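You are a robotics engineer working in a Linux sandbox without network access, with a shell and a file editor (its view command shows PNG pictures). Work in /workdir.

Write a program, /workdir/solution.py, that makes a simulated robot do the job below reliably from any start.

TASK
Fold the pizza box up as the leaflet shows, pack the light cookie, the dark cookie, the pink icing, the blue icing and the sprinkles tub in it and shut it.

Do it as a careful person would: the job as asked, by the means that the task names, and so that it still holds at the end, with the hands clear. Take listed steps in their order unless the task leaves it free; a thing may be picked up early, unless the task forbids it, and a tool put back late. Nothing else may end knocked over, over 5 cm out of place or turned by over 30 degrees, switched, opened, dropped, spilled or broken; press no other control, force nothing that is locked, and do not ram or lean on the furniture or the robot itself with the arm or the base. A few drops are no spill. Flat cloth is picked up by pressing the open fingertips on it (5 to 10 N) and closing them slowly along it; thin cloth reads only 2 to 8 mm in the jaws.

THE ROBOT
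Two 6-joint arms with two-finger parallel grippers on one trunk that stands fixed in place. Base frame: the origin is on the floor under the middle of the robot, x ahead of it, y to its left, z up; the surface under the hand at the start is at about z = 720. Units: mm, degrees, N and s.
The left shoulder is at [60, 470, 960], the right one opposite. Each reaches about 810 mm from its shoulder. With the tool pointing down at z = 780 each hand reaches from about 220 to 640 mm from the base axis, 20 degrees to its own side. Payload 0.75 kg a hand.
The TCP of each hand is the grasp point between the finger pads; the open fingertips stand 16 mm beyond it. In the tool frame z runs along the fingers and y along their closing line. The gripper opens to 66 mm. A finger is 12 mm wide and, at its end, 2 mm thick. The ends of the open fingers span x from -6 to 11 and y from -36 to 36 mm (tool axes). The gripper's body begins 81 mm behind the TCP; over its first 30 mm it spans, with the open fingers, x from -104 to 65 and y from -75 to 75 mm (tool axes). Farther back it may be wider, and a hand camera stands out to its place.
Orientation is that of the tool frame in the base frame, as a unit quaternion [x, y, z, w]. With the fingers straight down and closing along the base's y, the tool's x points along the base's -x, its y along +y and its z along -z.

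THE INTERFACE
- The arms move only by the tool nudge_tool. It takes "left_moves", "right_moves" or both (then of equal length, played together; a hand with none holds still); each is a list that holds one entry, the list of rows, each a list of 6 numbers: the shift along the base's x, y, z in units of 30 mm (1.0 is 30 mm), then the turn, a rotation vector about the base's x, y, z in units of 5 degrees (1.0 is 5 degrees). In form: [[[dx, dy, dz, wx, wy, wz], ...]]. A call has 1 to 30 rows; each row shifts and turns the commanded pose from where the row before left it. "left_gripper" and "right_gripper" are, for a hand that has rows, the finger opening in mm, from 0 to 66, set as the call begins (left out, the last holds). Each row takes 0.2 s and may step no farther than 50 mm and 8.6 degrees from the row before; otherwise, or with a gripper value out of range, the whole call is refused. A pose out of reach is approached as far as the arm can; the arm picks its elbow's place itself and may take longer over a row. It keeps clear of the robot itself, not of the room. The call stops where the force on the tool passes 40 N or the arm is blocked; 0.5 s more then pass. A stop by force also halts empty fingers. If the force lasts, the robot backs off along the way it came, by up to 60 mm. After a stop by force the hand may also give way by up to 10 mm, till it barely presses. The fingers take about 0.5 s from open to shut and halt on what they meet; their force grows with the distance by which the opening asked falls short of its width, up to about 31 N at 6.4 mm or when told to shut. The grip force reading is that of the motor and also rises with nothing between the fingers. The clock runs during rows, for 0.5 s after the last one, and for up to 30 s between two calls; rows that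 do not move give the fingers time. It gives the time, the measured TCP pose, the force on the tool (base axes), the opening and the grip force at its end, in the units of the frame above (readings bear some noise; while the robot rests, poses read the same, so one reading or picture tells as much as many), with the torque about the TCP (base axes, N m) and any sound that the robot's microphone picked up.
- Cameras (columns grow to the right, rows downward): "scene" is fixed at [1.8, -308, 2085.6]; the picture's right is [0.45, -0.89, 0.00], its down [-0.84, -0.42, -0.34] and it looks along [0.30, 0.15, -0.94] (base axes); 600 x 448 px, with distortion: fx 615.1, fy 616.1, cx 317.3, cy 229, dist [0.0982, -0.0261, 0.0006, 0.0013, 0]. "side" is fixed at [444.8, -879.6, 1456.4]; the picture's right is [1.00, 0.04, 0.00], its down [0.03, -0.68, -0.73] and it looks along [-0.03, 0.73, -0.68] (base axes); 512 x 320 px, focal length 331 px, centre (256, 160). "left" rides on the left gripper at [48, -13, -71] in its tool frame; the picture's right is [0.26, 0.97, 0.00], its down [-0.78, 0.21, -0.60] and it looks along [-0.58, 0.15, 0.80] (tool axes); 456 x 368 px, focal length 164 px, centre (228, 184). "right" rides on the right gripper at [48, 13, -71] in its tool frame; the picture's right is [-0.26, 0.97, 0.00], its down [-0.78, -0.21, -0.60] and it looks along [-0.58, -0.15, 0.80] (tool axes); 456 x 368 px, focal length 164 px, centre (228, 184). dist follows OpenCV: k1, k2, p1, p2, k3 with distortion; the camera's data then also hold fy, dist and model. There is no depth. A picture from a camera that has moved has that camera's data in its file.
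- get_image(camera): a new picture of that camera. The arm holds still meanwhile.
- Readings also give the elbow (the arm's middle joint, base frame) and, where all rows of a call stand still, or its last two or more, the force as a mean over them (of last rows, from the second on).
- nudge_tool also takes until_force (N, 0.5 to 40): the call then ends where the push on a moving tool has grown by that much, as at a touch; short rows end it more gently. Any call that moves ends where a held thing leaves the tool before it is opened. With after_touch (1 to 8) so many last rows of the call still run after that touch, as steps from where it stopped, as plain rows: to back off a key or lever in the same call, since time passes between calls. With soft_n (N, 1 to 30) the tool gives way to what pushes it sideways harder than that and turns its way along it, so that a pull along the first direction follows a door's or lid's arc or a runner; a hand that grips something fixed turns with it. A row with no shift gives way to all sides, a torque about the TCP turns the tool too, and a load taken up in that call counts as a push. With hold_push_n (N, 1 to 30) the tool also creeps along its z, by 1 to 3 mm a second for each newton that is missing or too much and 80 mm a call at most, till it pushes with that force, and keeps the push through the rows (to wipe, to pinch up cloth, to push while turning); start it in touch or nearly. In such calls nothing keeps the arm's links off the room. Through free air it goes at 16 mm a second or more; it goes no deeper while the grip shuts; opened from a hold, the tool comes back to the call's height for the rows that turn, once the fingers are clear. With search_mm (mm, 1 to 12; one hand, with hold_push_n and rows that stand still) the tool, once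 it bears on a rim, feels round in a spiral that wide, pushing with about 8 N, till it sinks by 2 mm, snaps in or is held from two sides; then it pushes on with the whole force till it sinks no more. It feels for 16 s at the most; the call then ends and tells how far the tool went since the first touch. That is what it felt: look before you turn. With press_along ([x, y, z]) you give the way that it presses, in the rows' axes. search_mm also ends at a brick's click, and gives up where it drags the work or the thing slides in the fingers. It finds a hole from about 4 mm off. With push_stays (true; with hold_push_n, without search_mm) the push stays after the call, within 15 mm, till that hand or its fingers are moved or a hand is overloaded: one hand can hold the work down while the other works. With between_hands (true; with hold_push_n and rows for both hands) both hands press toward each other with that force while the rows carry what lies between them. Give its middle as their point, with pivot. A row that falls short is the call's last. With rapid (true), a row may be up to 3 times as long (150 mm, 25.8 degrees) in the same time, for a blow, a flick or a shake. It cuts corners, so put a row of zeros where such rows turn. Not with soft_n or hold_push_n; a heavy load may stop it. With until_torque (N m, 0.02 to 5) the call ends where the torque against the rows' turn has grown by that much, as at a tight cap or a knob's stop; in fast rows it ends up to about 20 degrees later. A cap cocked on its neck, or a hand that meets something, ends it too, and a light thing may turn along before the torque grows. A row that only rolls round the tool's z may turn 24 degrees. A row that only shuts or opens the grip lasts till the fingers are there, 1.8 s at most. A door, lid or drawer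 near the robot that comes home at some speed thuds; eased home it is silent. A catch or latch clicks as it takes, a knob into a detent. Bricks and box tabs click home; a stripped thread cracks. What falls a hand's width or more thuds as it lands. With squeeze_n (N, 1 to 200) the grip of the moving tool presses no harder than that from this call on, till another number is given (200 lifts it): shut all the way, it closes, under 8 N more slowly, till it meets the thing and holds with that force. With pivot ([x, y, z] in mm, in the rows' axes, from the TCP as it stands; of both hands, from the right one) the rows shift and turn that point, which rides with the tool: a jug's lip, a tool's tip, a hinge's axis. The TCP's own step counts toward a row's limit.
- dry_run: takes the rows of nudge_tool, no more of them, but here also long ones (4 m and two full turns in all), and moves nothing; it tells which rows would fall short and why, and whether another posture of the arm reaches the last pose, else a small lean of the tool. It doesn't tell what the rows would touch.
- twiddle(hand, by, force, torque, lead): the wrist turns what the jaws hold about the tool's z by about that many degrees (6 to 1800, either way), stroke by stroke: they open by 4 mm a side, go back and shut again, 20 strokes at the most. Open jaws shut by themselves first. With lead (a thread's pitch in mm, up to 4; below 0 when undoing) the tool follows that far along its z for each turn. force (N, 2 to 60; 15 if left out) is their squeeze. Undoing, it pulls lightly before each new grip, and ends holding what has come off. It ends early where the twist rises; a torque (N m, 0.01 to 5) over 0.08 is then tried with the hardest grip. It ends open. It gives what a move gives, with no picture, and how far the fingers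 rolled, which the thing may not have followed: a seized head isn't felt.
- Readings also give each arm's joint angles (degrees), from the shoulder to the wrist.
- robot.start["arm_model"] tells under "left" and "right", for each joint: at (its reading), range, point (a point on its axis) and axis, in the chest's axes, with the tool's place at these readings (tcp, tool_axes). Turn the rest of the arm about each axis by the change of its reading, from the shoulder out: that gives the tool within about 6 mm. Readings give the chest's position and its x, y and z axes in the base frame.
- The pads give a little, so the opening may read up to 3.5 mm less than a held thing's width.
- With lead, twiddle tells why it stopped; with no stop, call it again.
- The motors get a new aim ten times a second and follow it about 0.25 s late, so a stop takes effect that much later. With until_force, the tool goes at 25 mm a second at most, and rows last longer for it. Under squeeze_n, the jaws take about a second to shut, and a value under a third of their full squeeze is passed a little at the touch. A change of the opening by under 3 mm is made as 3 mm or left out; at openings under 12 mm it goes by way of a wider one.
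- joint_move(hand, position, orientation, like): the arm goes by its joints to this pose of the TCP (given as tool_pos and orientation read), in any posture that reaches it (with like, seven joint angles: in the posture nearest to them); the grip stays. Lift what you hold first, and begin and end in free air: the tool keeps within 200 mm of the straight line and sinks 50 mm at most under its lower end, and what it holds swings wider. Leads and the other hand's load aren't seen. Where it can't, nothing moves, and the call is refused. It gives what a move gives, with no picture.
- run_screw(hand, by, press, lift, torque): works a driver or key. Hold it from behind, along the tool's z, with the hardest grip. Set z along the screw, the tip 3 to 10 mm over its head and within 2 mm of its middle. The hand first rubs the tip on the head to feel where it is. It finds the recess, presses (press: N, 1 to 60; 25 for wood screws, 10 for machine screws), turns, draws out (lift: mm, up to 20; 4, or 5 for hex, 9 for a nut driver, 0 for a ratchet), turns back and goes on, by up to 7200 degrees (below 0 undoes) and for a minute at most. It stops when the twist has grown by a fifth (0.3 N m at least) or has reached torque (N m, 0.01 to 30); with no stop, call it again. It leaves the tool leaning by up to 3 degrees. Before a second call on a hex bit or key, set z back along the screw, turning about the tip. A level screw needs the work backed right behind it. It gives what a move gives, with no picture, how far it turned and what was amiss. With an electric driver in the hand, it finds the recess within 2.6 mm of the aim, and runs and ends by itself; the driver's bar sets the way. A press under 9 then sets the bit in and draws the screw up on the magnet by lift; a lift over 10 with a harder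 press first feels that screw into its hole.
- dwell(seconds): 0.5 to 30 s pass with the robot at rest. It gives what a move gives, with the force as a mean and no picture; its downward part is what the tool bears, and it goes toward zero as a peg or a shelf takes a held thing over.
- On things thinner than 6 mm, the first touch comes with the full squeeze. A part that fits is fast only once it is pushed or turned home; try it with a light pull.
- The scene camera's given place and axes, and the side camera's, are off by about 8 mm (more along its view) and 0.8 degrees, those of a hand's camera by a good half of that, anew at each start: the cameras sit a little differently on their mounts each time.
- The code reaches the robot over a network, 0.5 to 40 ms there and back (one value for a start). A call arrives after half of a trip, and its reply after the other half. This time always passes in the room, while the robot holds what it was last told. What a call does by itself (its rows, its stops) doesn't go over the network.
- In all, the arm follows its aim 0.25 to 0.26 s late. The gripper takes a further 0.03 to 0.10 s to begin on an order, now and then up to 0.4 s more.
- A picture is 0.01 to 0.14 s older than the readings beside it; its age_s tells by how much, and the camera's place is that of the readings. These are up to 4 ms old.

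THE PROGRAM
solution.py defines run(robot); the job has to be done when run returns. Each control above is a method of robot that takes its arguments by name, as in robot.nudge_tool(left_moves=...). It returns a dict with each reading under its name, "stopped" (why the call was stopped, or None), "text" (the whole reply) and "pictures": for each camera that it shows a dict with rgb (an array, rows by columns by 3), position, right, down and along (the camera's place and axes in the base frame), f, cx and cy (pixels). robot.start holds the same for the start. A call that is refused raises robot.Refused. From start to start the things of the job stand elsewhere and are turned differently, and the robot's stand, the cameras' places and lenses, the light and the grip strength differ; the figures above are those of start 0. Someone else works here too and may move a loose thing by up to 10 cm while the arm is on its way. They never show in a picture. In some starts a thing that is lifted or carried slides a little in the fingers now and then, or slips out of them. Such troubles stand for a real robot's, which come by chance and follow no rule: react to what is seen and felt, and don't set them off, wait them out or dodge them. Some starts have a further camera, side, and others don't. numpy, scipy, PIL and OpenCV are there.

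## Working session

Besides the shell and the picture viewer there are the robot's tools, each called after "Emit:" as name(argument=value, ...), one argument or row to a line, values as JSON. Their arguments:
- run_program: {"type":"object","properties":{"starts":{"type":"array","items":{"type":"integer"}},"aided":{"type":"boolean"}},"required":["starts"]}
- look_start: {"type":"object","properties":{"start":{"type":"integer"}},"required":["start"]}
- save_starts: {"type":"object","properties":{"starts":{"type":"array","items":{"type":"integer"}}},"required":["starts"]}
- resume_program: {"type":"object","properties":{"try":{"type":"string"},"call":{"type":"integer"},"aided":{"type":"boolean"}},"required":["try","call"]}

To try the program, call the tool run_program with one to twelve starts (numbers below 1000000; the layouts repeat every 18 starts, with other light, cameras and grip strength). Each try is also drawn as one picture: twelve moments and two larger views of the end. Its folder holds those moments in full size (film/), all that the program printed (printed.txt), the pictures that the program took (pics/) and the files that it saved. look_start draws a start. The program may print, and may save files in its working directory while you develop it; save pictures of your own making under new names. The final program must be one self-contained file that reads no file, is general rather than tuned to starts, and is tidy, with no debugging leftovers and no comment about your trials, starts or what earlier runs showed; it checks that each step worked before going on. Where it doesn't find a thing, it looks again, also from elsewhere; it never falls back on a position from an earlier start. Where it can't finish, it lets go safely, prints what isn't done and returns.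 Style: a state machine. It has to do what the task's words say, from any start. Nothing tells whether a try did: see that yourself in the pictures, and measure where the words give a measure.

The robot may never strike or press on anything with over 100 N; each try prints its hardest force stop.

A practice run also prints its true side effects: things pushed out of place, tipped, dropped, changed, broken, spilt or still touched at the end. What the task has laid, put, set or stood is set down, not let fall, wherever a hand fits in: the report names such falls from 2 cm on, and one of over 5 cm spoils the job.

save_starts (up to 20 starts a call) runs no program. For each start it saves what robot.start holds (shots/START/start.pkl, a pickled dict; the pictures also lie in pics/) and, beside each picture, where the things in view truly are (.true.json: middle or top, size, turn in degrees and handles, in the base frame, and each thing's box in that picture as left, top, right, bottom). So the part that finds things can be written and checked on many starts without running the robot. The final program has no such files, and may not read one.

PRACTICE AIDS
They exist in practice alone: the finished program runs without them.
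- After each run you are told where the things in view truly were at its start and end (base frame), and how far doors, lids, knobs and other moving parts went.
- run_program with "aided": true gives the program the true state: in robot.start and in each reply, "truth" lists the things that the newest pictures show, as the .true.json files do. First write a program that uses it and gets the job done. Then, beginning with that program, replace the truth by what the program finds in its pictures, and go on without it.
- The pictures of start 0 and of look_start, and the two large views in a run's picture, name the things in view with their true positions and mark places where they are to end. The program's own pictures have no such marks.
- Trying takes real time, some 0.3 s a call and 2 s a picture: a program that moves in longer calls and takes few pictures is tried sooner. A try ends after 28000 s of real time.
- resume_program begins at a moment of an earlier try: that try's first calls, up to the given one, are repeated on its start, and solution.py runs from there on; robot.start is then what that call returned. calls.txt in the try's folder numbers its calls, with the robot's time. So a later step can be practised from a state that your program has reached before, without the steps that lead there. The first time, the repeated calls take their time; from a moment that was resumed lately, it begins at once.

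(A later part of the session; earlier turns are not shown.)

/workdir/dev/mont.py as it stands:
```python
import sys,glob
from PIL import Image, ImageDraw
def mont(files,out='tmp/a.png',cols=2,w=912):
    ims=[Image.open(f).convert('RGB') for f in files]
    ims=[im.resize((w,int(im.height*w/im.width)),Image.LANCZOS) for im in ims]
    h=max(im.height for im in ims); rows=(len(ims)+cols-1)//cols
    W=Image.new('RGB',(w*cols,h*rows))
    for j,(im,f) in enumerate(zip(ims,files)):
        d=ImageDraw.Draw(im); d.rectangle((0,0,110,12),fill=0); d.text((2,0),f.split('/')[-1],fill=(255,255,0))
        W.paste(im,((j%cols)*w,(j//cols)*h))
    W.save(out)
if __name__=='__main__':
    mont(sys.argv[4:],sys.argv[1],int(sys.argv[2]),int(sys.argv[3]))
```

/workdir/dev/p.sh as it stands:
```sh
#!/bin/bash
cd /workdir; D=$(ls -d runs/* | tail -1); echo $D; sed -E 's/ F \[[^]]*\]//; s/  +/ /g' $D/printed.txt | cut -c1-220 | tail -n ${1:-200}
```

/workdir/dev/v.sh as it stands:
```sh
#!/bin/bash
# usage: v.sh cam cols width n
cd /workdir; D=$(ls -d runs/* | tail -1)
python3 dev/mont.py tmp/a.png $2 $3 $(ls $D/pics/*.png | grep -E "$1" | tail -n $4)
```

```bash
cd /workdir; dev/p.sh; dev/v.sh right 3 600 9
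```

```text
runs/014_start13
LOOK [ 358. -161.3 721.4] 180.6 | [358.0, -161.0, 721.0] -180.0 t0 
 option (-1, 1) 22.0
over ear r tip [ 472. -276.1 728.7] err [ 0.3 -0. -0.2] [-0. 0.1 0. ] gap 58.1 0.1 | [358.0, -161.0, 721.0] -180.0 t0 
pinch r tip [ 474.8 -275.9 723.3] err [3.1 0.1 0.9] [ 0.3 -0.4 0.1] gap 42.0 8.8 | [358.0, -161.0, 722.0] -180.0 t0 
pinched r tip [ 475. -276. 723.] err [1.3 0.1 1.6] [ 0. -0. -0.1] gap 41.5 19.1 | [358.0, -161.0, 722.0] -180.0 t0 
carried r tip [ 515. -456.1 724. ] err [2.1 1.1 1.6] [-0.2 -0.2 0. ] gap 41.5 19.6 | [426.0, -320.0, 722.0] 168.0 t0 
LOOK [ 424.3 -319.9 721.4] 167.3 | [424.0, -320.0, 722.0] 167.0 t0 
over ear r tip [ 560.3 -230.3 730.3] err [ 0.3 -0.8 1.4] [0.4 0. 0.2] gap 58.6 0.1 | [424.0, -320.0, 722.0] 167.0 t0 
pinch r tip [ 563.4 -230.8 723.9] err [ 3.3 -1.3 1.5] [ 0.2 -0.4 0.2] gap 42.0 8.9 | [424.0, -319.0, 722.0] 168.0 t0 
pinched r tip [ 561.7 -229.3 724. ] err [-0.3 0.6 2.6] [ 0. -0.2 0.1] gap 41.5 19.8 | [423.0, -318.0, 722.0] 168.0 t0 ls=1.4
4 r tip [ 561.7 -229.1 725.4] err [-0.3 0.9 2.4] [-0.1 0.3 0.1] gap 41.3 32.2 | [423.0, -317.0, 722.0] 168.0 t0 ls=4.8
8 r tip [ 561.5 -229. 726.9] err [-0.4 1. 2.3] [0.1 0.2 0. ] gap 41.3 32.3 | [423.0, -317.0, 722.0] 168.0 t0 lfe=-0.6 ls=8.8
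12 r tip [ 561.9 -229. 728.4] err [0.1 0.9 2.1] [ 0.1 0.1 -0.1] gap 41.3 32.4 | [424.0, -317.0, 722.0] 168.0 t0 lfe=-0.9 ls=12.8
16 r tip [ 561.4 -229.1 729.9] err [-0.1 0.8 2.1] [-0. 0.2 -0.1] gap 41.3 32.4 | [424.0, -317.0, 722.0] 168.0 t0 lfe=-1.1 ls=16.7
20 r tip [ 561. -229.1 731.3] err [-0.1 0.7 2. ] [ 0. 0.1 -0.1] gap 41.3 31.9 | [424.0, -317.0, 722.0] 168.0 t0 lfe=-1.3 ls=20.8
open r tip [ 561.4 -228.9 732.7] err [0.3 0.9 3.3] [-0. -0.1 0.2] gap 47.3 0.1 | [421.0, -315.0, 722.0] 167.0 t0 lfe=0.7 ls=7.0
back r tip [ 564.4 -227.6 724. ] err [0.5 2.8 2.6] [ 0. -0.2 0.3] gap 47.5 1.4 | [421.0, -313.0, 722.0] 167.0 t0 ls=5.6
shut r tip [ 564.4 -227.6 723.9] err [0.5 2.8 2.5] [ 0.1 -0.1 0.3] gap 41.3 33.1 | [423.0, -313.0, 722.0] 166.0 t0 ls=4.8
4 r tip [ 562.7 -228.6 724.7] err [0.7 1.3 1.7] [ 0.2 -0.3 -0.1] gap 41.3 33.3 | [422.0, -314.0, 722.0] 166.0 t0 ls=8.0
8 r tip [ 562.1 -229.3 726.3] err [0.2 0.7 1.7] [ 0.1 0.2 -0.1] gap 41.3 33.3 | [421.0, -314.0, 722.0] 166.0 t0 ls=11.6
12 r tip [ 562. -228.8 728.1] err [0.2 1.1 1.8] [ 0.1 0.4 -0.1] gap 41.3 32.7 | [422.0, -314.0, 722.0] 166.0 t0 ls=15.5
16 r tip [ 561.3 -229.2 730. ] err [-0.2 0.6 2.2] [ 0.3 -0.1 -0. ] gap 41.3 33.3 | [422.0, -314.0, 722.0] 166.0 t0 ls=19.8
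20 r tip [ 560.8 -229.2 731.3] err [-0.3 0.5 1.9] [ 0.2 0.2 -0.1] gap 41.3 32.7 | [421.0, -314.0, 721.0] 166.0 t0 ls=23.5
24 r tip [ 560.3 -229.5 732.8] err [-0.3 0.2 1.9] [0.3 0.2 0. ] gap 41.3 33.2 | [422.0, -314.0, 721.0] 166.0 t0 ls=27.6
28 r tip [ 559.9 -228.8 734.4] err [-0.2 0.7 2. ] [-0. -0. 0.] gap 41.3 32.9 | [422.0, -314.0, 722.0] 166.0 t0 ls=31.8
32 r tip [ 558.9 -228.8 735.5] err [-0.5 0.6 1.7] [-0. 0.2 0.1] gap 41.3 33.2 | [422.0, -314.0, 721.0] 166.0 t0 ls=35.6
open r tip [ 560. -226.4 739.5] err [0.6 3. 5.7] [ 0.3 -0.3 0.5] gap 47.3 0.0 | [422.0, -312.0, 723.0] 166.0 t1 lfe=1.4 fw=-3.3 wt=1.5 ls=15.5 iw=0.7
back r tip [ 563.3 -226.6 724.3] err [-0.6 3.8 3. ] [ 0.2 -0.3 -0.1] gap 47.5 0.8 | [419.0, -312.0, 722.0] 166.0 t0 lfe=1.3 ls=11.4 wt=1.4 iw=1.1
shut r tip [ 563.3 -226.6 724. ] err [-0.6 3.8 2.6] [ 0.5 0.1 -0.1] gap 40.8 32.7 | [422.0, -312.0, 722.0] 166.0 t0 lfe=0.8 ls=10.7 wt=1.4 iw=1.1
4 r tip [ 561.8 -228.2 725. ] err [-0.2 1.8 2.1] [ 0.3 -0.3 -0. ] gap 40.8 33.9 | [421.0, -314.0, 722.0] 166.0 t0 lfe=-0.8 wt=1.3 ls=15.4 iw=1.1
8 r tip [ 561.4 -228.9 726.5] err [-0.6 1.1 1.9] [ 0.2 -0. -0.1] gap 40.8 33.1 | [421.0, -314.0, 722.0] 166.0 t0 lfe=-0.9 wt=1.3 ls=19.2 iw=1.1
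12 r tip [ 561.1 -229. 728.2] err [-0.7 0.9 2. ] [ 0.2 0.2 -0.1] gap 40.8 32.6 | [421.0, -314.0, 722.0] 166.0 t0 lfe=-0.8 wt=1.3 ls=22.9 iw=1.1
16 r tip [ 560.7 -229.1 729.8] err [-0.7 0.7 2. ] [0.2 0.1 0.1] gap 40.8 32.9 | [421.0, -314.0, 721.0] 166.0 t0 lfe=-0.6 wt=1.3 ls=27.0 iw=1.1
20 r tip [ 560.3 -229. 731.5] err [-0.8 0.7 2.1] [0.2 0.2 0.1] gap 40.8 33.1 | [421.0, -314.0, 721.0] 166.0 t0 lfe=-0.6 wt=1.3 ls=31.1 iw=1.1
24 r tip [ 560.5 -229.3 733.1] err [-0.1 0.4 2.2] [ 0. 0.1 -0.1] gap 40.8 32.8 | [422.0, -314.0, 721.0] 166.0 t0 lfe=-0.7 wt=1.3 ls=35.2 iw=1.1
28 r tip [ 559.5 -229.2 734.5] err [-0.5 0.4 2.1] [0.1 0.3 0.2] gap 40.8 32.9 | [422.0, -314.0, 721.0] 166.0 t0 wt=1.3 ls=39.0 iw=1.1
32 r tip [ 558.7 -228.9 735.7] err [-0.6 0.5 1.9] [-0. 0.1 0.1] gap 40.8 32.4 | [422.0, -314.0, 722.0] 166.0 t0 wt=1.3 ls=43.3 iw=1.1
36 r tip [ 558.5 -228.5 737.4] err [-0. 0.7 2.2] [-0. 0.2 0.2] gap 40.8 32.5 | [423.0, -314.0, 722.0] 166.0 t0 lfe=-0.6 wt=1.3 iw=1.1 ls=47.4
40 r tip [ 557.4 -228.3 738.6] err [-0.3 0.7 2. ] [-0. 0.4 0.4] gap 40.8 33.2 | [423.0, -314.0, 722.0] 166.0 t0 wt=1.3 iw=1.1 ls=51.2
44 r tip [ 556.7 -228.9 739.9] err [ 0. -0.1 2. ] [-0.2 0. 0.3] gap 40.8 32.9 | [423.0, -314.0, 722.0] 166.0 t0 wt=1.3 iw=1.1 ls=55.6
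open r tip [ 557.7 -229.2 741.3] err [ 0.9 -0.4 3.5] [-0.7 -0.4 0.8] gap 46.1 0.1 | [422.0, -314.0, 722.0] 166.0 t0 lfe=4.7 wt=1.3 iw=1.1 ls=24.2
 r tip [ 527.7 -222.3 805.6] err [-1.9 0.3 -1. ] [-0.1 0.4 0.3] gap 46.8 0.1 | [393.0, -302.0, 760.0] 163.0 t11 lfe=3.4 fw=-2.1 wt=1.3 iw=1.1 ls=24.0 bw=1.5
LOOK [ 392.6 -302.4 721.4] 164.1 | [393.0, -302.0, 760.0] 163.0 t11 lfe=3.4 fw=-2.1 wt=1.3 iw=1.1 ls=24.0 bw=1.5
over ear r tip [ 316.8 -157.1 729.2] err [0.1 1. 0.3] [ 0.1 -0.1 0.2] gap 57.8 0.1 | [318.0, -131.0, 722.0] 108.0 t0 ls=17.8 bw=-0.7 lbe=1.2 lfe=-0.8 wt=0.9 rbe=0.7 iw=0.9
pinch r tip [ 316.3 -152.7 724.6] err [-0.4 5.4 2.2] [ 0.4 -0.3 0.3] gap 29.5 1.6 | [330.0, -131.0, 721.0] 108.0 t0 ls=17.9 lbe=1.2 rbe=0.7 wt=0.9 lfe=-0.8
pinched r tip [ 317.9 -153.6 724.1] err [3.1 3.9 2.7] [ 0.7 -0.5 0.1] gap 0.0 25.7 | [328.0, -130.0, 721.0] 108.0 t0 ls=17.9 lbe=1.1 wt=0.9 rbe=0.6 lfe=-0.8 iw=0.9
4 r tip [ 317.2 -155.1 724.3] err [2.4 2.4 1.2] [ 0.5 -0.6 0.3] gap 0.0 25.9 | [328.0, -132.0, 721.0] 108.0 t0 ls=17.9 lbe=1.1 lfe=-0.8 wt=0.9 rbe=0.6 iw=0.9
8 r tip [ 316.1 -156.8 724.4] err [ 1.3 0.8 -0.2] [-0. -0.3 0.2] gap 0.0 25.6 | [328.0, -132.0, 722.0] 108.0 t0 ls=17.9 lbe=1.1 lfe=-0.8 wt=0.9 rbe=0.6 iw=0.9
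12 r tip [ 316. -157.2 725.4] err [ 1. 0.4 -0.8] [-0.1 -0.3 -0.1] gap 0.0 25.8 | [328.0, -132.0, 722.0] 108.0 t0 ls=17.9 lbe=1.1 lfe=-0.8 wt=0.9 rbe=0.6 iw=0.9
16 r tip [ 316.7 -157.4 726.6] err [ 1.5 0.3 -1.2] [-0.1 -0.6 -0.2] gap 0.0 25.6 | [328.0, -132.0, 722.0] 108.0 t0 ls=17.9 lbe=1.1 lfe=-0.8 wt=0.9 rbe=0.6 iw=0.9
20 r tip [ 315.8 -157.3 728. ] err [ 0.2 0.5 -1.3] [-0.1 -0.5 0.1] gap 0.0 25.3 | [328.0, -132.0, 722.0] 108.0 t0 ls=17.9 lbe=1.1 lfe=-0.8 wt=0.9 rbe=0.6 iw=0.9
open r tip [ 312.5 -153.4 733. ] err [-3.1 4.4 3.6] [0.6 0.6 0. ] gap 46.1 0.1 | [335.0, -132.0, 721.0] 108.0 t0 ls=17.9 lbe=1.1 rbe=0.6 wt=0.9 lfe=-0.8
back r tip [ 314.1 -154.5 723.9] err [1.2 2.5 2.4] [ 0.5 -0.4 0.2] gap 47.3 0.1 | [339.0, -132.0, 721.0] 108.0 t0 ls=17.9 lbe=1.1 rbe=0.6 wt=0.9 lfe=-0.8
shut r tip [ 313.7 -154.7 724. ] err [0.8 2.3 2.5] [ 0.5 -0.4 0.1] gap 0.0 24.7 | [345.0, -133.0, 722.0] 110.0 t0 ls=17.9 lbe=1.1 rbe=0.6 wt=0.9 lfe=-0.8 l=-1.7
4 r tip [ 314.4 -155.6 724.1] err [-0.3 2. 1.1] [ 0.2 -0.4 0.3] gap 0.0 24.5 | [345.0, -134.0, 721.0] 109.0 t0 ls=17.9 lbe=1.1 rbe=0.6 wt=0.9 lfe=-0.8 l=-1.6
8 r tip [ 315.3 -155.8 724.3] err [ 0.5 1.8 -0.4] [ 0.2 -0.4 -0.1] gap 0.0 24.1 | [345.0, -134.0, 721.0] 109.0 t0 ls=17.9 lbe=1.1 rbe=0.6 wt=0.9 lfe=-0.8 l=-1.6
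12 r tip [ 316.4 -157.1 725. ] err [ 1.4 0.5 -1.2] [-0. -0.2 0.1] gap 0.0 24.3 | [345.0, -134.0, 722.0] 109.0 t0 ls=17.9 lbe=1.1 rbe=0.6 wt=0.9 lfe=-0.8 l=-1.6
16 r tip [ 316.6 -157.5 726.5] err [ 1.3 0.2 -1.3] [-0. -0.3 -0.1] gap 0.0 24.8 | [345.0, -134.0, 722.0] 109.0 t0 ls=17.9 lbe=1.1 rbe=0.6 wt=0.9 lfe=-0.8 l=-1.6
20 r tip [ 316.5 -157.3 728. ] err [ 0.9 0.5 -1.4] [ 0.3 -0.4 0. ] gap 0.0 24.2 | [345.0, -134.0, 722.0] 109.0 t0 ls=17.9 lbe=1.1 rbe=0.6 lfe=-0.8 wt=0.9 l=-1.6
24 r tip [ 317.4 -157.7 729.4] err [ 1.3 0.2 -1.5] [-0.1 -0.3 -0.2] gap 0.0 24.3 | [345.0, -134.0, 722.0] 109.0 t0 ls=17.9 lbe=1.1 rbe=0.6 lfe=-0.8 wt=0.9
28 r tip [ 317.2 -157.8 730.8] err [ 0.5 0.3 -1.6] [-0.1 -0.6 0.1] gap 0.0 24.9 | [345.0, -134.0, 722.0] 109.0 t0 ls=17.9 lbe=1.1 rbe=0.6 lfe=-0.8 wt=0.9
32 r tip [ 318.6 -157.9 732.3] err [ 1.2 0.4 -1.5] [ 0.2 -0.5 0. ] gap 0.0 24.9 | [345.0, -134.0, 722.0] 109.0 t0 ls=17.9 lbe=1.1 rbe=0.6 lfe=-0.8 wt=0.9
open r tip [ 314.3 -154.7 737.4] err [-3.1 3.6 3.6] [0.7 0.7 0.1] gap 44.9 0.1 | [349.0, -133.0, 721.0] 109.0 t0 ls=17.9 lbe=1.1 rbe=0.6 wt=0.9 lfe=-0.8 l=-1.3
back r tip [ 314.9 -155.2 724.1] err [2.1 1.8 2.6] [ 0.6 -0.5 -0.2] gap 46.3 0.0 | [353.0, -133.0, 721.0] 109.0 t0 ls=17.9 lbe=1.1 rbe=0.6 l=-1.2 wt=0.9 lfe=-0.8
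shut r tip [ 314.1 -155.2 724.1] err [1.3 1.8 2.6] [ 0.6 -0.5 0.1] gap 0.0 22.4 | [356.0, -134.0, 722.0] 110.0 t0 ls=17.9 lbe=1.1 rbe=0.6 l=-1.2 wt=0.9 lfe=-0.8
4 r tip [ 314.5 -155.5 724.1] err [-0.2 2.1 1. ] [ 0.6 -0.4 0.2] gap 0.0 22.4 | [356.0, -134.0, 721.0] 110.0 t0 ls=17.9 lbe=1.1 rbe=0.6 l=-1.1 wt=0.9 lfe=-0.8
8 r tip [ 314.6 -154.9 724.4] err [-0.1 2.7 -0.3] [ 0.1 -0.3 0.1] gap 0.0 22.9 | [356.0, -134.0, 721.0] 110.0 t0 ls=17.9 lbe=1.1 rbe=0.6 l=-1.1 wt=0.9 lfe=-0.8
12 r tip [ 315.6 -155.9 724.7] err [ 0.6 1.7 -1.5] [ 0.1 -0.2 -0.1] gap 0.0 23.2 | [356.0, -134.0, 722.0] 110.0 t0 ls=17.9 lbe=1.1 rbe=0.6 l=-1.1 wt=0.9 lfe=-0.8
16 r tip [ 315.8 -156.2 725.9] err [ 0.6 1.5 -1.9] [-0.1 -0.4 0.1] gap 0.0 22.9 | [356.0, -134.0, 722.0] 110.0 t0 ls=17.9 lbe=1.1 rbe=0.6 l=-1.1 wt=0.9 lfe=-0.8
20 r tip [ 316.2 -156.6 727.6] err [ 0.5 1.2 -1.8] [ 0.1 -0.3 -0.1] gap 0.0 23.0 | [356.0, -134.0, 722.0] 110.0 t0 ls=17.9 lbe=1.1 rbe=0.6 wt=0.9 l=-1.1 lfe=-0.8
24 r tip [ 316.6 -157.8 728.9] err [ 0.5 0.2 -2. ] [-0.1 -0.3 0.2] gap 0.0 23.3 | [356.0, -134.0, 722.0] 110.0 t0 ls=17.9 lbe=1.1 rbe=0.6 wt=0.9 lfe=-0.8 l=-1.1
28 r tip [ 317.7 -157.9 730.2] err [ 1. 0.2 -2.2] [ 0.2 -0.2 -0. ] gap 0.0 23.0 | [356.0, -134.0, 722.0] 110.0 t0 ls=17.9 lbe=1.1 rbe=0.6 lfe=-0.8 wt=0.9 l=-1.1
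32 r tip [ 318.5 -157.4 731.8] err [ 1.1 0.9 -2. ] [ 0.2 -0.6 -0.2] gap 0.0 22.8 | [356.0, -134.0, 722.0] 110.0 t0 ls=17.9 lbe=1.1 rbe=0.6 lfe=-0.8 wt=0.9 l=-1.1
36 r tip [ 319. -158.2 732.8] err [ 0.9 0.3 -2.3] [-0.2 -0.4 -0. ] gap 0.0 22.7 | [356.0, -134.0, 722.0] 110.0 t0 ls=17.9 lbe=1.1 rbe=0.6 lfe=-0.8 wt=0.9 l=-1.1
40 r tip [ 320.1 -158.2 734.6] err [ 1.1 0.6 -1.9] [ 0.3 -0.4 -0.2] gap 0.0 23.0 | [356.0, -134.0, 722.0] 110.0 t0 ls=17.9 lbe=1.1 rbe=0.6 lfe=-0.8 wt=0.9 l=-1.1
44 r tip [ 321. -159.1 735.4] err [ 1. -0.1 -2.4] [ 0.3 -0.6 0.1] gap 0.0 22.5 | [356.0, -134.0, 722.0] 110.0 t0 ls=17.9 lbe=1.1 rbe=0.6 lfe=-0.8 wt=0.9 l=-1.1
open r tip [ 318.1 -156.4 742.2] err [-1.9 2.7 4.4] [ 0.8 0.7 -0.1] gap 45.8 0.1 | [359.0, -133.0, 721.0] 110.0 t0 ls=17.9 lbe=1.1 rbe=0.6 lfe=-0.8 wt=0.9 l=-1.0
 r tip [ 346.9 -167.6 805. ] err [ 0.2 -1. -1.6] [-0.2 -0.3 -0.1] gap 47.5 0.1 | [364.0, -135.0, 722.0] 110.0 t0 ls=17.9 lbe=1.1 lfe=-0.8 wt=0.9 rbe=0.6 iw=0.9
```

```bash
cd /workdir; ls; ls dev tmp runs; cat dev/arm0.py
```

```text
dev
pics
runs
shots
solution.py
start0
tmp
dev:
arm0.py
base0.py
base1.py
base2.py
cam0.py
e1.py
e2.py
e3.py
e4.py
e5.py
fit0.py
kin0.py
mont.py
p.sh
prim0.py
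v.sh

runs:
002_start0
003_start13
004_start1
004_start10
004_start13
005_start13
006_start1
006_start13
007_start13
008_start13
009_start13
010_start13
011_start13
012_start13
013_start13
014_start13

tmp:
a.png
all.pkl
b.png
f0.png
f105.png
f14.png
f21.png
f28.png
f35.png
f7.png
f84.png
f91.png
f98.png
j.py
j2.py
k.py
lay.py
p.py
pnp.pkl
r.py
scenes0.png
scenes1.png
t.py
tab.py
top.py
top2.py
z.py
import numpy as np, pickle
from scipy.spatial.transform import Rotation as Rot
np.set_printoptions(suppress=True, precision=1, linewidth=220)
A = lambda *a: np.array(a, float)
X, Y, Z = np.eye(3)
def rv(*v): return Rot.from_rotvec(np.radians(np.ravel(v))).as_matrix()
def logv(R): return np.degrees(Rot.from_matrix(R).as_rotvec())
def unit(v): return v / np.linalg.norm(v)
SH = {'left': A(60, 470, 960), 'right': A(60, -470, 960)}
def Rx(a): c,s=np.cos(np.radians(a)),np.sin(np.radians(a)); return np.array([[1,0,0],[0,c,-s],[0,s,c]])
def Ry(a): c,s=np.cos(np.radians(a)),np.sin(np.radians(a)); return np.array([[c,0,s],[0,1,0],[-s,0,c]])
def Rz(a): c,s=np.cos(np.radians(a)),np.sin(np.radians(a)); return np.array([[c,-s,0],[s,c,0],[0,0,1]])
TM=np.array([[0,0,1],[0,1,0],[-1,0,0.]])
DOWN = np.diag([-1., 1., -1.])
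def joints(h,r):
    return ik(h, A(*r[h+'_tool_pos']), Rot.from_quat(r[h+'_orientation']).as_matrix())
def fk(h,q,full=False):
    R1=Rz(q[0]); R2=R1@Ry(q[1]); e=SH[h]+R2@A(59.62,0,299.98); R3=R2@Ry(q[2]-90); w=e+R3@A(300,0,0); R4=R3@Rx(q[3]); R5=R4@Ry(q[4]); R6=R5@Rx(q[5])
    p=w+199.8*R6[:,0]
    if full: return p,R6@TM,[SH[h],SH[h],e,w,w,w],[R1[:,2],R2[:,1],R3[:,1],R4[:,0],R5[:,1],R6[:,0]]
    return p,R6@TM
def grav(h,q):
    p,R,O,ax=fk(h,q,True); g=A(0,0,-9.81)/1000
    ms=[(1,0.8,(O[1]*0.3+O[2]*0.7)),(2,0.8,O[2]*0.65+O[3]*0.35),(3,0.32,O[2]*0.15+O[3]*0.85),(4,0.41,O[3]+50*ax[5]),(5,0.45,O[3]+110*ax[5]-12*R[:,0])]
    return A(*[sum(np.cross(c-O[j],m*g)@ax[j] for k,m,c in ms if k>=j) for j in range(6)])
def jac(h,q,at):
    p,R,O,ax=fk(h,q,True)
    return np.array([np.cross(ax[j],at-O[j]) for j in range(6)]).T/1000
def ik(h, p, R):
    w = p - 199.8 * R[:, 2] - SH[h]
    q1 = np.degrees(np.arctan2(w[1], w[0])); r = np.hypot(w[0], w[1]); d = np.hypot(r, w[2])
    a, b = 305.85, 300.
    if d > a + b: return None
    el = np.arctan2(w[2], r) + np.arccos((a * a + d * d - b * b) / (2 * a * d))
    q2 = 90 - np.degrees(el) - 11.24
    pitch = -np.degrees(np.arctan2(w[2] - a * np.sin(el), r - a * np.cos(el)))
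    M = (Rz(q1) @ Ry(pitch)).T @ R @ TM.T
    q4, q5, q6 = np.degrees([np.arctan2(M[1, 0], -M[2, 0]), np.arccos(np.clip(M[0, 0], -1, 1)), np.arctan2(M[0, 1], M[0, 2])])
    return A(q1, q2, pitch + 90 - q2, q4, q5, q6)
LO, HI = A(-170, -100, 5, -170, 12, -172), A(170, 67, 170, 170, 123, 172)
def margin(h, p, R):
    q = ik(h, p, R)
    return -99 if q is None else min((q - LO).min(), (HI - q).min())
SAG = A(0, .15, .13, .45, .45, 0)
GIVE = A(.35, .1, .11, .35, .5, 2.)
class Arm:
    def __init__(s, robot, h, off=np.zeros(6)):
        s.r, s.h, s.off, s.last = robot, h, A(*off), robot.start
        s.way = np.zeros(6); s.q = joints(h, s.last); s.push = np.zeros(3); s.trim = np.zeros(6)
        s.cmd = fk(h, s.feed(s.q, s.way, s.push)); s.gap = s.last[h + '_finger_gap']; s.log = []
    def feed(s, q, way, push):
        g = grav(s.h, q); p, R = fk(s.h, q)
        return q - SAG * g + A(.18, .45 + .085 * abs(g[1]), .55, .22, .3, .25) * way + GIVE * (push @ jac(s.h, q, p + 16 * R[:, 2])) + s.trim
    def pose(s): return fk(s.h, joints(s.h, s.last) + s.off)
    def aim(s): return fk(s.h, s.q + s.off)
    def tip(s, side=0):
        p, R = s.pose(); return p + R @ A(4, side * s.last[s.h + '_finger_gap'] / 2, 16)
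    def solve(s, p, R):
        assert margin(s.h, p, R) > -3, (p, ik(s.h, p, R))
        return ik(s.h, p, R) - s.off
    def jump(s, p, R):
        q = s.solve(p, R); s.way = np.sign(q - s.q); s.q = q; s.push = np.zeros(3); s.trim[:] = 0
        s.cmd = fk(s.h, s.feed(q, s.way, s.push))
        s.last = s.r.joint_move(hand=s.h, position=s.cmd[0].tolist(), orientation=Rot.from_matrix(s.cmd[1]).as_quat().tolist())
    def rows(s, qs, pushes):
        out = []
        for q, f in zip(qs, pushes):
            s.way = np.clip(s.way + (q - s.q) / .05, -1, 1); s.q = q; s.push = f
            p, R = fk(s.h, s.feed(q, s.way, f))
            d, w = p - s.cmd[0], logv(R @ s.cmd[1].T)
            n = int(max(np.linalg.norm(d) / 49, np.linalg.norm(w) / 8.5)) + 1
            out += [np.r_[d / 30 / n, w / 5 / n].tolist()] * n; s.cmd = (p, R)
        return out
    def send(s, rows, grip=None, **kw):
        if grip is not None: kw[s.h + '_gripper'] = s.gap = grip
        for k in range(0, len(rows), 30):
            s.last = s.r.nudge_tool(**kw, **{s.h + '_moves': [rows[k:k + 30]]})
            if s.last['stopped'] or 'short' in s.last['text']: print('STOP', s.last["stopped"] or s.last["text"][-520:-200])
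            if s.last['stopped']:
                s.q = joints(s.h, s.last); s.cmd = fk(s.h, s.q); break
        return s.last
    def follow(s, poses, push=None, **kw):
        f = s.push if push is None else A(*push); n = len(poses)
        return s.send(s.rows([s.solve(*P) for P in poses], [s.push + (f - s.push) * (k + 1) / n for k in range(n)]), **kw)
    def line(s, p, R=None, step=25, turn=6, about=A(4, 0, 16), **kw):
        p0, R0 = s.aim(); R = R0 if R is None else R; w = logv(R @ R0.T); a, b = p0 + R0 @ about, p + R @ about
        n = int(max(np.linalg.norm(b - a) / step, np.linalg.norm(w) / turn)) + 1
        ts = list(np.arange(1, n + 1) / n)
        if n > 1: ts[-1:] = [1 - .35 / n, 1 - .08 / n, 1]
        return s.follow([(a + (b - a) * t - rv(w * t) @ R0 @ about, rv(w * t) @ R0) for t in ts], **kw)
    def shift(s, d, **kw): return s.line(s.aim()[0] + d, **kw)
    def grip(s, g, n=1, **kw): return s.send([[0.] * 6] * n, grip=g, **kw)
    def settle(s, tol=.12, tries=3):
        for k in range(tries):
            e = s.q - joints(s.h, s.last); on = abs(e) > tol * A(1, 1, 1, 2, 2, 4)
            if not on.any(): break
            s.trim += np.where(on & (np.sign(e) == np.sign(s.way)), .8 * e, 0); s.way = np.where(on, np.sign(e), s.way)
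            s.send(s.rows([s.q], [s.push]))
    def show(s, tag=''):
        p, R = s.pose(); p0, R0 = s.aim(); r = s.last; h = s.h
        print(tag, h[0], 'tip', s.tip(), 'err', p + 16 * R[:, 2] - p0 - 16 * R0[:, 2], logv(R @ R0.T), 'F', r[h + '_ft_force'], 'gap', r[h + '_finger_gap'], r[h + '_finger_force'], r.get('sound') or '', boxtext(r))
    def pic(s, *cams):
        for c in cams: s.log.append((s.last, s.r.get_image(camera=c)))
def truth(r): return {t['name']: t for t in r.get('truth', [])}
def boxtext(r):
    T = truth(r)
    if 'pizza box' not in T: return ''
    b = T['pizza box']
    return f"| {b['centre']} {b['yaw']} t{b['tilt']} " + ' '.join(f"{''.join(w[0] for w in n[10:].split())}={t['now']}" for n, t in T.items() if 'now' in t and abs(t['now']) > 0.5)
def boxpose(r):
    b = truth(r)['pizza box']; return A(b['centre'][0], b['centre'][1], 720), Rz(b['yaw'])
def tool(y, z):
    z = unit(z); y = unit(y - z * (y @ z)); return np.c_[np.cross(y, z), y, z]
def at(p, R, y=0): return p - R @ A(4, y, 16), R
OFF13 = {'right': [-0.71,-0.61,0.51,2.88,-0.52,1.05], 'left': [1.8,-1.27,1.65,-4.29,-0.07,-1.84]}
```

```bash
cd /workdir; cat dev/prim0.py; cat dev/e5.py; cat dev/p.sh dev/v.sh; cat dev/cam0.py dev/fit0.py
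```

```text
def cs(a): return np.cos(np.radians(a)), np.sin(np.radians(a))
class Hinge:
    """o: point on the axis, u: direction of the unfolded flap, n: direction it folds toward."""
    def __init__(s, o, u, n): s.o, s.u, s.n = o, u, n; s.e = np.cross(u, n)
    def pt(s, a, h): return s.o + a * s.u + h * s.n
    def ray(s, th): c, sn = cs(th); return c * s.u + sn * s.n
    def hand(s, p, lean, side=0, flip=1):
        """lean > 0: the hand's body leans inward."""
        R = tool(flip * s.ray(lean), -s.ray(90 + lean))
        return at(p, rv(s.ray(lean) * side) @ R)
def best(h, plan, options):
    sc = [(min(min(margin(h, *P) for P in plan(*o)), 22) - 1e-2 * k, k) for k, o in enumerate(options)]
    m, k = max(sc); print('   option', options[k], round(m, 1)); return options[k]
class Job:
    def __init__(s, robot):
        s.a = Arm(robot, 'right', OFF13['right']); s.b = Arm(robot, 'left', OFF13['left']); s.dz = 1.4; s.T = {}
    def look(s):
        s.a.pic('scene', 'side'); s.T.update(truth(s.a.log[-2][1])); s.T.update(truth(s.a.log[-1][1]))
        T = truth(s.a.log[-2][1]) | truth(s.a.log[-1][1])
        m = {'right side': (91.5, 0), 'left side': (-91.5, 0), 'front wall': (0, -96.5), 'back wall': (0, 96.5)}
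        pa = [(0, 0)] + [v for k, v in m.items() if 'pizza box ' + k in T]; pb = [T['pizza box']['centre'][:2]] + [T['pizza box ' + k]['pivot'][:2] for k in m if 'pizza box ' + k in T]
        pa, pb = np.array(pa), np.array(pb); H = (pa - pa.mean(0)).T @ (pb - pb.mean(0))
        s.yaw = np.degrees(np.arctan2(H[0, 1] - H[1, 0], H[0, 0] + H[1, 1])) % 360; s.B = Rz(s.yaw)
        s.c = np.r_[pb.mean(0) - s.B[:2, :2] @ pa.mean(0), 720 + s.dz]
        print('LOOK', s.c, round(s.yaw, 1), boxtext(s.a.log[-1][1]))
    def ang(s, n): return s.T['pizza box ' + n]['now']
    def P(s, *v): return s.c + s.B @ A(*v)
    def goto(s, P, up=70, arm=None):
        a = arm or s.a
        a.jump(P[0] + up * Z, P[1])
    def side(s, sg, y): return Hinge(s.P(sg * 91.5, y, 1.5), sg * s.B[:, 0], Z)
    def pinch(s, H, flip):
        a = s.a; a.grip(58, squeeze_n=200)
        s.goto(H.hand(H.pt(21, 0), -2, 0, flip)); a.line(*H.hand(H.pt(21, 6), -2, 0, flip)); a.settle(); a.show('over ear')
        a.line(*H.hand(H.pt(21, -.5), -2, 0, flip), push=-6 * Z)
        a.grip(30, 5, squeeze_n=10); a.show('pinch')
        a.line(*H.hand(H.pt(23, -1.5), 0, 0, flip))
        a.grip(0, 3, squeeze_n=22); a.show('pinched')
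    def carry(s, c, yaw):
        a = s.a; p, R = a.aim(); c0, y0 = s.c.copy(), s.yaw; c = np.r_[c, c0[2]]
        n = int(max(np.linalg.norm(c - c0) / 15, abs(yaw - y0) / 3)) + 2
        a.follow([(c0 + (c - c0) * t + Rz((yaw - y0) * t) @ (p - c0), Rz((yaw - y0) * t) @ R) for t in np.arange(1, n + 1) / n], push=0 * Z)
        s.c, s.yaw, s.B = c, yaw, Rz(yaw); a.show('carried')
    def fetch(s, c, yaw):
        a = s.a; s.look()
        def plan(sg, flip):
            H = s.side(sg, 116); p, R = H.hand(H.pt(22, 0), 0, 0, flip); D = Rz(yaw - s.yaw)
            return [(p, R), (np.r_[c, s.c[2]] + D @ (p - s.c), D @ R)] + ([(A(0, 0, 0), R)] if p[0] < 270 else [])
        sg, flip = best('right', plan, [(-1, 1), (-1, -1), (1, 1), (1, -1)])
        s.pinch(s.side(sg, 116), flip); a.shift(1 * Z, push=0 * Z); s.carry(c, yaw)
        a.grip(47, 3, squeeze_n=200); a.shift(60 * Z)
    def raise_side(s, sg):
        a = s.a; s.look(); ths = np.arange(0, 49, 3)
        def plan(y, flip):
            H = s.side(sg, y); return [H.hand(H.o + 23 * H.ray(t) - 1.5 * H.ray(90 + t) + t / 20 * Z, t, 0, flip) for t in ths]
        y, flip = best('right', plan, [(y, f) for y in (-118, 116) for f in (1, -1)])
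        s.pinch(s.side(sg, y), flip)
        a.follow(plan(y, flip)[1:], push=-2 * Z); a.show('turned'); a.pic('right', 'side')
        a.grip(48, 3, squeeze_n=200); a.show('open'); a.shift(-40 * a.aim()[1][:, 2], push=0 * Z); a.shift(40 * Z); a.show()
    def stand_side(s, sg, over):
        a = s.a; s.look(); th = s.ang('right side' if sg > 0 else 'left side'); H = s.side(sg, 0); l0 = -20
        tip0 = H.pt(48 * cs(th)[0] + 3, 4) - 30 * H.ray(l0)
        O = tip0 - (tip0 - H.o) @ Z / cs(l0)[0] * H.ray(90 + l0); d = np.linalg.norm(tip0 - O); print('   slide', O - H.o, d)
        def plan(side, flip): return [H.hand(O + d * H.ray(90 + t), t, side, flip) for t in np.linspace(l0, over, 11)]
        side, flip = best('right', plan, [(b, f) for b in (0, 12, -12, 22, -22) for f in (1, -1)])
        Ps = plan(side, flip); a.grip(60, squeeze_n=200)
        s.goto(Ps[0]); a.line(*Ps[0]); a.show('astride'); a.pic('right')
        a.grip(0, 5); a.show('shut')
        for P in Ps[1:]: a.line(*P); a.show()
        a.pic('right', 'side')
        a.grip(50, 3); a.show('open'); a.line(*H.hand(O + 20 * Z, 0, side, flip)); a.shift(70 * Z); a.show()
def run(robot):
    j = Job(robot); j.b.jump(A(350, 330, 1000), DOWN); j.a.jump(A(420, -620, 950), DOWN)
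    j.fetch((425, -320), 168)
    s = j; a = j.a
    for sg in (-1, 1):
        s.look(); H = s.side(sg, -118); flip = -1
        def P(t, a=23): return H.hand(H.o + a * H.ray(t) - 1.5 * H.ray(90 + t), t, 0, flip)
        s.pinch(H, flip); a.grip(0, 2, squeeze_n=200)
        for top in (20, 32, 44):
            for t in range(4, top + 1, 4):
                a.line(*P(t), push=-3 * Z); a.show(t)
                if a.last['stopped']: return
            a.pic('right')
            a.grip(47, 2); a.show('open')
            if top == 44: break
            a.line(*P(0, 25), push=-5 * Z); a.show('back'); a.pic('right')
            a.grip(0, 3); a.show('shut'); a.pic('right')
        a.shift(-40 * a.aim()[1][:, 2], push=0 * Z); a.shift(40 * Z); a.show()
#!/bin/bash
cd /workdir; D=$(ls -d runs/* | tail -1); echo $D; sed -E 's/ F \[[^]]*\]//; s/  +/ /g' $D/printed.txt | cut -c1-220 | tail -n ${1:-200}
#!/bin/bash
# usage: v.sh cam cols width n
cd /workdir; D=$(ls -d runs/* | tail -1)
python3 dev/mont.py tmp/a.png $2 $3 $(ls $D/pics/*.png | grep -E "$1" | tail -n $4)
import numpy as np, json, cv2
from scipy.spatial.transform import Rotation as Rot
np.set_printoptions(suppress=True, precision=2, linewidth=200)
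def load(f):
    d=json.load(open(f.replace('.png','.json'))); d['rgb']=cv2.imread(f)[:,:,::-1].copy(); return d
def camR(d):
    R=np.array([d['right'],d['down'],d['along']],float).T
    u,s,vt=np.linalg.svd(R); return u@vt
def proj(d,P,R=None,t=None):
    R=camR(d) if R is None else R; t=np.array(d['position']) if t is None else t
    c=(P-t)@R; x=c[...,0]/c[...,2]; y=c[...,1]/c[...,2]
    if 'dist' in d:
        k1,k2,p1,p2,k3=d['dist']; r2=x*x+y*y; g=1+k1*r2+k2*r2*r2+k3*r2**3
        x,y=x*g+2*p1*x*y+p2*(r2+2*x*x),y*g+p1*(r2+2*y*y)+2*p2*x*y
    return np.stack([d['f']*x+d['cx'],d.get('fy',d['f'])*y+d['cy']],-1)
import sys; sys.path.insert(0,'dev')
from cam0 import *
import pickle, glob
from scipy.ndimage import map_coordinates
A=lambda *a: np.array(a,float)
def rv(*v): return Rot.from_rotvec(np.radians(np.ravel(v))).as_matrix()
def logv(R): return np.degrees(Rot.from_matrix(R).as_rotvec())
HALF=np.array([(0,-199),(33,-199),(33,-202),(66,-202),(66,-199),(86,-199),(88,-151.3),(94.5,-151.3),(94.5,-155),(126,-155),(137,-137),(137,-95),(139.5,-95),(139.5,95),(137,95),(137,131),(126,149),(94.5,149),(88,149),(100,158),(113,173),(125,195),(125,306),(86.5,320),(86.5,327),(80,327),(68,368),(0,368)],float)
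def samples(half=HALF,step=6):
    P=[];T=[];K=[];I=[]
    for sg in (1,-1):
        h=half*[sg,1]
        for i in range(len(h)-1):
            a,b=h[i],h[i+1]; L=np.linalg.norm(b-a)
            if L<11: continue
            n=max(2,int(L/step)); t=(b-a)/L
            for s in np.linspace(3,L-3,n): P.append(a+t*s); T.append(sg*A(t[1],-t[0])); K.append(0); I.append(i)
        for j,(a,b) in enumerate([((33,-91.5),(66,-91.5)),((93,-140),(93,-100)),((93,100),(93,140))]):
            a=A(*a)*[sg,1]; b=A(*b)*[sg,1]; L=np.linalg.norm(b-a); t=(b-a)/L
            for s in np.linspace(0,L,7): P.append(a+t*s); T.append(sg*A(t[1],-t[0])); K.append(1); I.append(100+j)
        for j,(a,b) in enumerate([((90,-85),(90,85)),((5,95),(85,95)),((5,145),(85,145)),((85,155),(85,315)),((5,327),(75,327))]):
            a=A(*a)*[sg,1]; b=A(*b)*[sg,1]; L=np.linalg.norm(b-a); t=(b-a)/L
            for s in np.linspace(0,L,int(L/8)): P.append(a+t*s); T.append(sg*A(t[1],-t[0])); K.append(2); I.append(200+j)
    z=np.zeros((len(P),1)); return np.c_[P,z],np.c_[T,z],np.array(K),np.array(I)
def truepose(st):
    T={}
    for f in glob.glob(f'shots/{st}/pics/*.true.json'):
        for t in json.load(open(f))['things']:
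            if t['name'].startswith('pizza'): T[t['name'][10:]]=t
    m={'':(0,0),'right side':(115.6,0),'left side':(-115.6,0),'front wall':(0,-120.7),'wall top':(0,-148),'inner wall':(0,-174.9),'back wall':(0,120.7),'right front ear':(115.4,-122.4),'left front ear':(-115.4,-122.4),'right back ear':(115.3,120.5),'left back ear':(-115.3,120.5)}
    a=np.array([m[k] for k in m if k in T and 'centre' in T[k]]); b=np.array([T[k]['centre'][:2] for k in m if k in T and 'centre' in T[k]])
    H=(a-a.mean(0)).T@(b-b.mean(0)); th=np.arctan2(H[0,1]-H[1,0],H[0,0]+H[1,1]); R=rv(0,0,np.degrees(th))
    return np.r_[b.mean(0)-R[:2,:2]@a.mean(0),723],R
def pnp(d,c,Rb,R0=None,t0=None,S=None,draw=None,ranges=(24,24,12,6,3,2,2)):
    P,N,K,I=S or samples(); P=P@Rb.T+c; N=N@Rb.T
    R=camR(d) if R0 is None else R0; t=A(*d['position']) if t0 is None else t0
    g=d['rgb'].astype(np.float32).min(2); H,W=g.shape
    dark=cv2.dilate(cv2.erode((d['rgb'].max(2)<75).astype(np.uint8),np.ones((5,5))),np.ones((11,11)))
    gs=np.log(cv2.GaussianBlur(g,(0,0),0.8)+20)
    Rg,tg=R.copy(),t.copy(); xs=np.zeros(6)
    for rg in ranges:
        dep=(P-t)@R[:,2]; u=proj(d,P,R,t); tn=proj(d,P+np.cross(N,[0,0,1]),R,t)-u; n=np.c_[-tn[:,1],tn[:,0]]; n/=np.linalg.norm(n,axis=1)[:,None]
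        o=((proj(d,P+N,R,t)-u)*n).sum(1); n*=np.sign(o)[:,None]; ppm=np.abs(o)
        s=np.arange(-rg-3,rg+3.1,0.5); q=u[:,None]+n[:,None]*s[None,:,None]-0.5
        pr=map_coordinates(gs,[q[...,1],q[...,0]],order=1,mode='nearest'); dk=map_coordinates(dark,[q[...,1],q[...,0]],order=0,cval=1)
        e=np.where((K==0)[:,None],pr[:,4:-8]-pr[:,8:-4],(pr[:,:-12]+pr[:,12:])/2-pr[:,6:-6]); e[dk[:,6:-6]>0]=0
        e=np.minimum(e,0.15)*np.exp(-0.5*(s[6:-6]/rg)**2)+e*0.05 if rg>3 else e
        j=np.clip(e.argmax(1),1,e.shape[1]-2); ar=np.arange(len(j)); a,b,cc=e[ar,j-1],e[ar,j],e[ar,j+1]
        off=s[6:-6][j]+0.5*np.clip(0.5*(a-cc)/np.minimum(a-2*b+cc,-1e-6),-1,1)
        ok=(dep>20)&(b>np.where(K==2,0.025,0.07))&(ppm>0.15)&((K==0)|(rg<=6))&(dk[ar,j+6]==0)
        tgt=u+n*off[:,None]
        if ok.sum()<10: return None
        def pose(x): return rv(x[3:])@Rg, tg+x[:3]+(rv(x[3:])-np.eye(3))@(-Rg[:,2]*100)
        def f(x): return ((proj(d,P[ok],*pose(x))-tgt[ok])*n[ok]).sum(1)
        for it in range(5):
            r=f(xs); J=np.stack([(f(xs+0.01*np.eye(6)[k])-r)/0.01 for k in range(6)],1)
            sc=max(0.4,rg/4*0.7**it); w=1/(1+(r/sc)**2)/sc**2
            Pr=np.diag([1/8.**2]*3+[1/4.**2]*3)*(5 if rg>6 else 1)
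            Hs=J.T@(J*w[:,None])+Pr; xs=xs-np.linalg.solve(Hs,J.T@(w*r)+Pr@xs)
        R,t=pose(xs)
    r=f(xs)
    if draw:
        im=cv2.resize(d['rgb'][:,:,::-1],None,fx=2,fy=2)
        for p,k,dd in zip(proj(d,P,R,t),ok,dep):
            if dd>20 and abs(p).max()<2000: cv2.circle(im,tuple(int(x) for x in p*2),1,(0,255,0) if k else (0,0,255),-1)
        cv2.imwrite(draw,im)
    return dict(R=R,t=t,n=int((abs(r)<1).sum()),tot=int(ok.sum()),rms=np.sqrt(np.mean(r[abs(r)<1]**2)),cov=np.linalg.inv(Hs),r=r/ppm[ok],I=I[ok],rp=r,ppm=ppm[ok])
```

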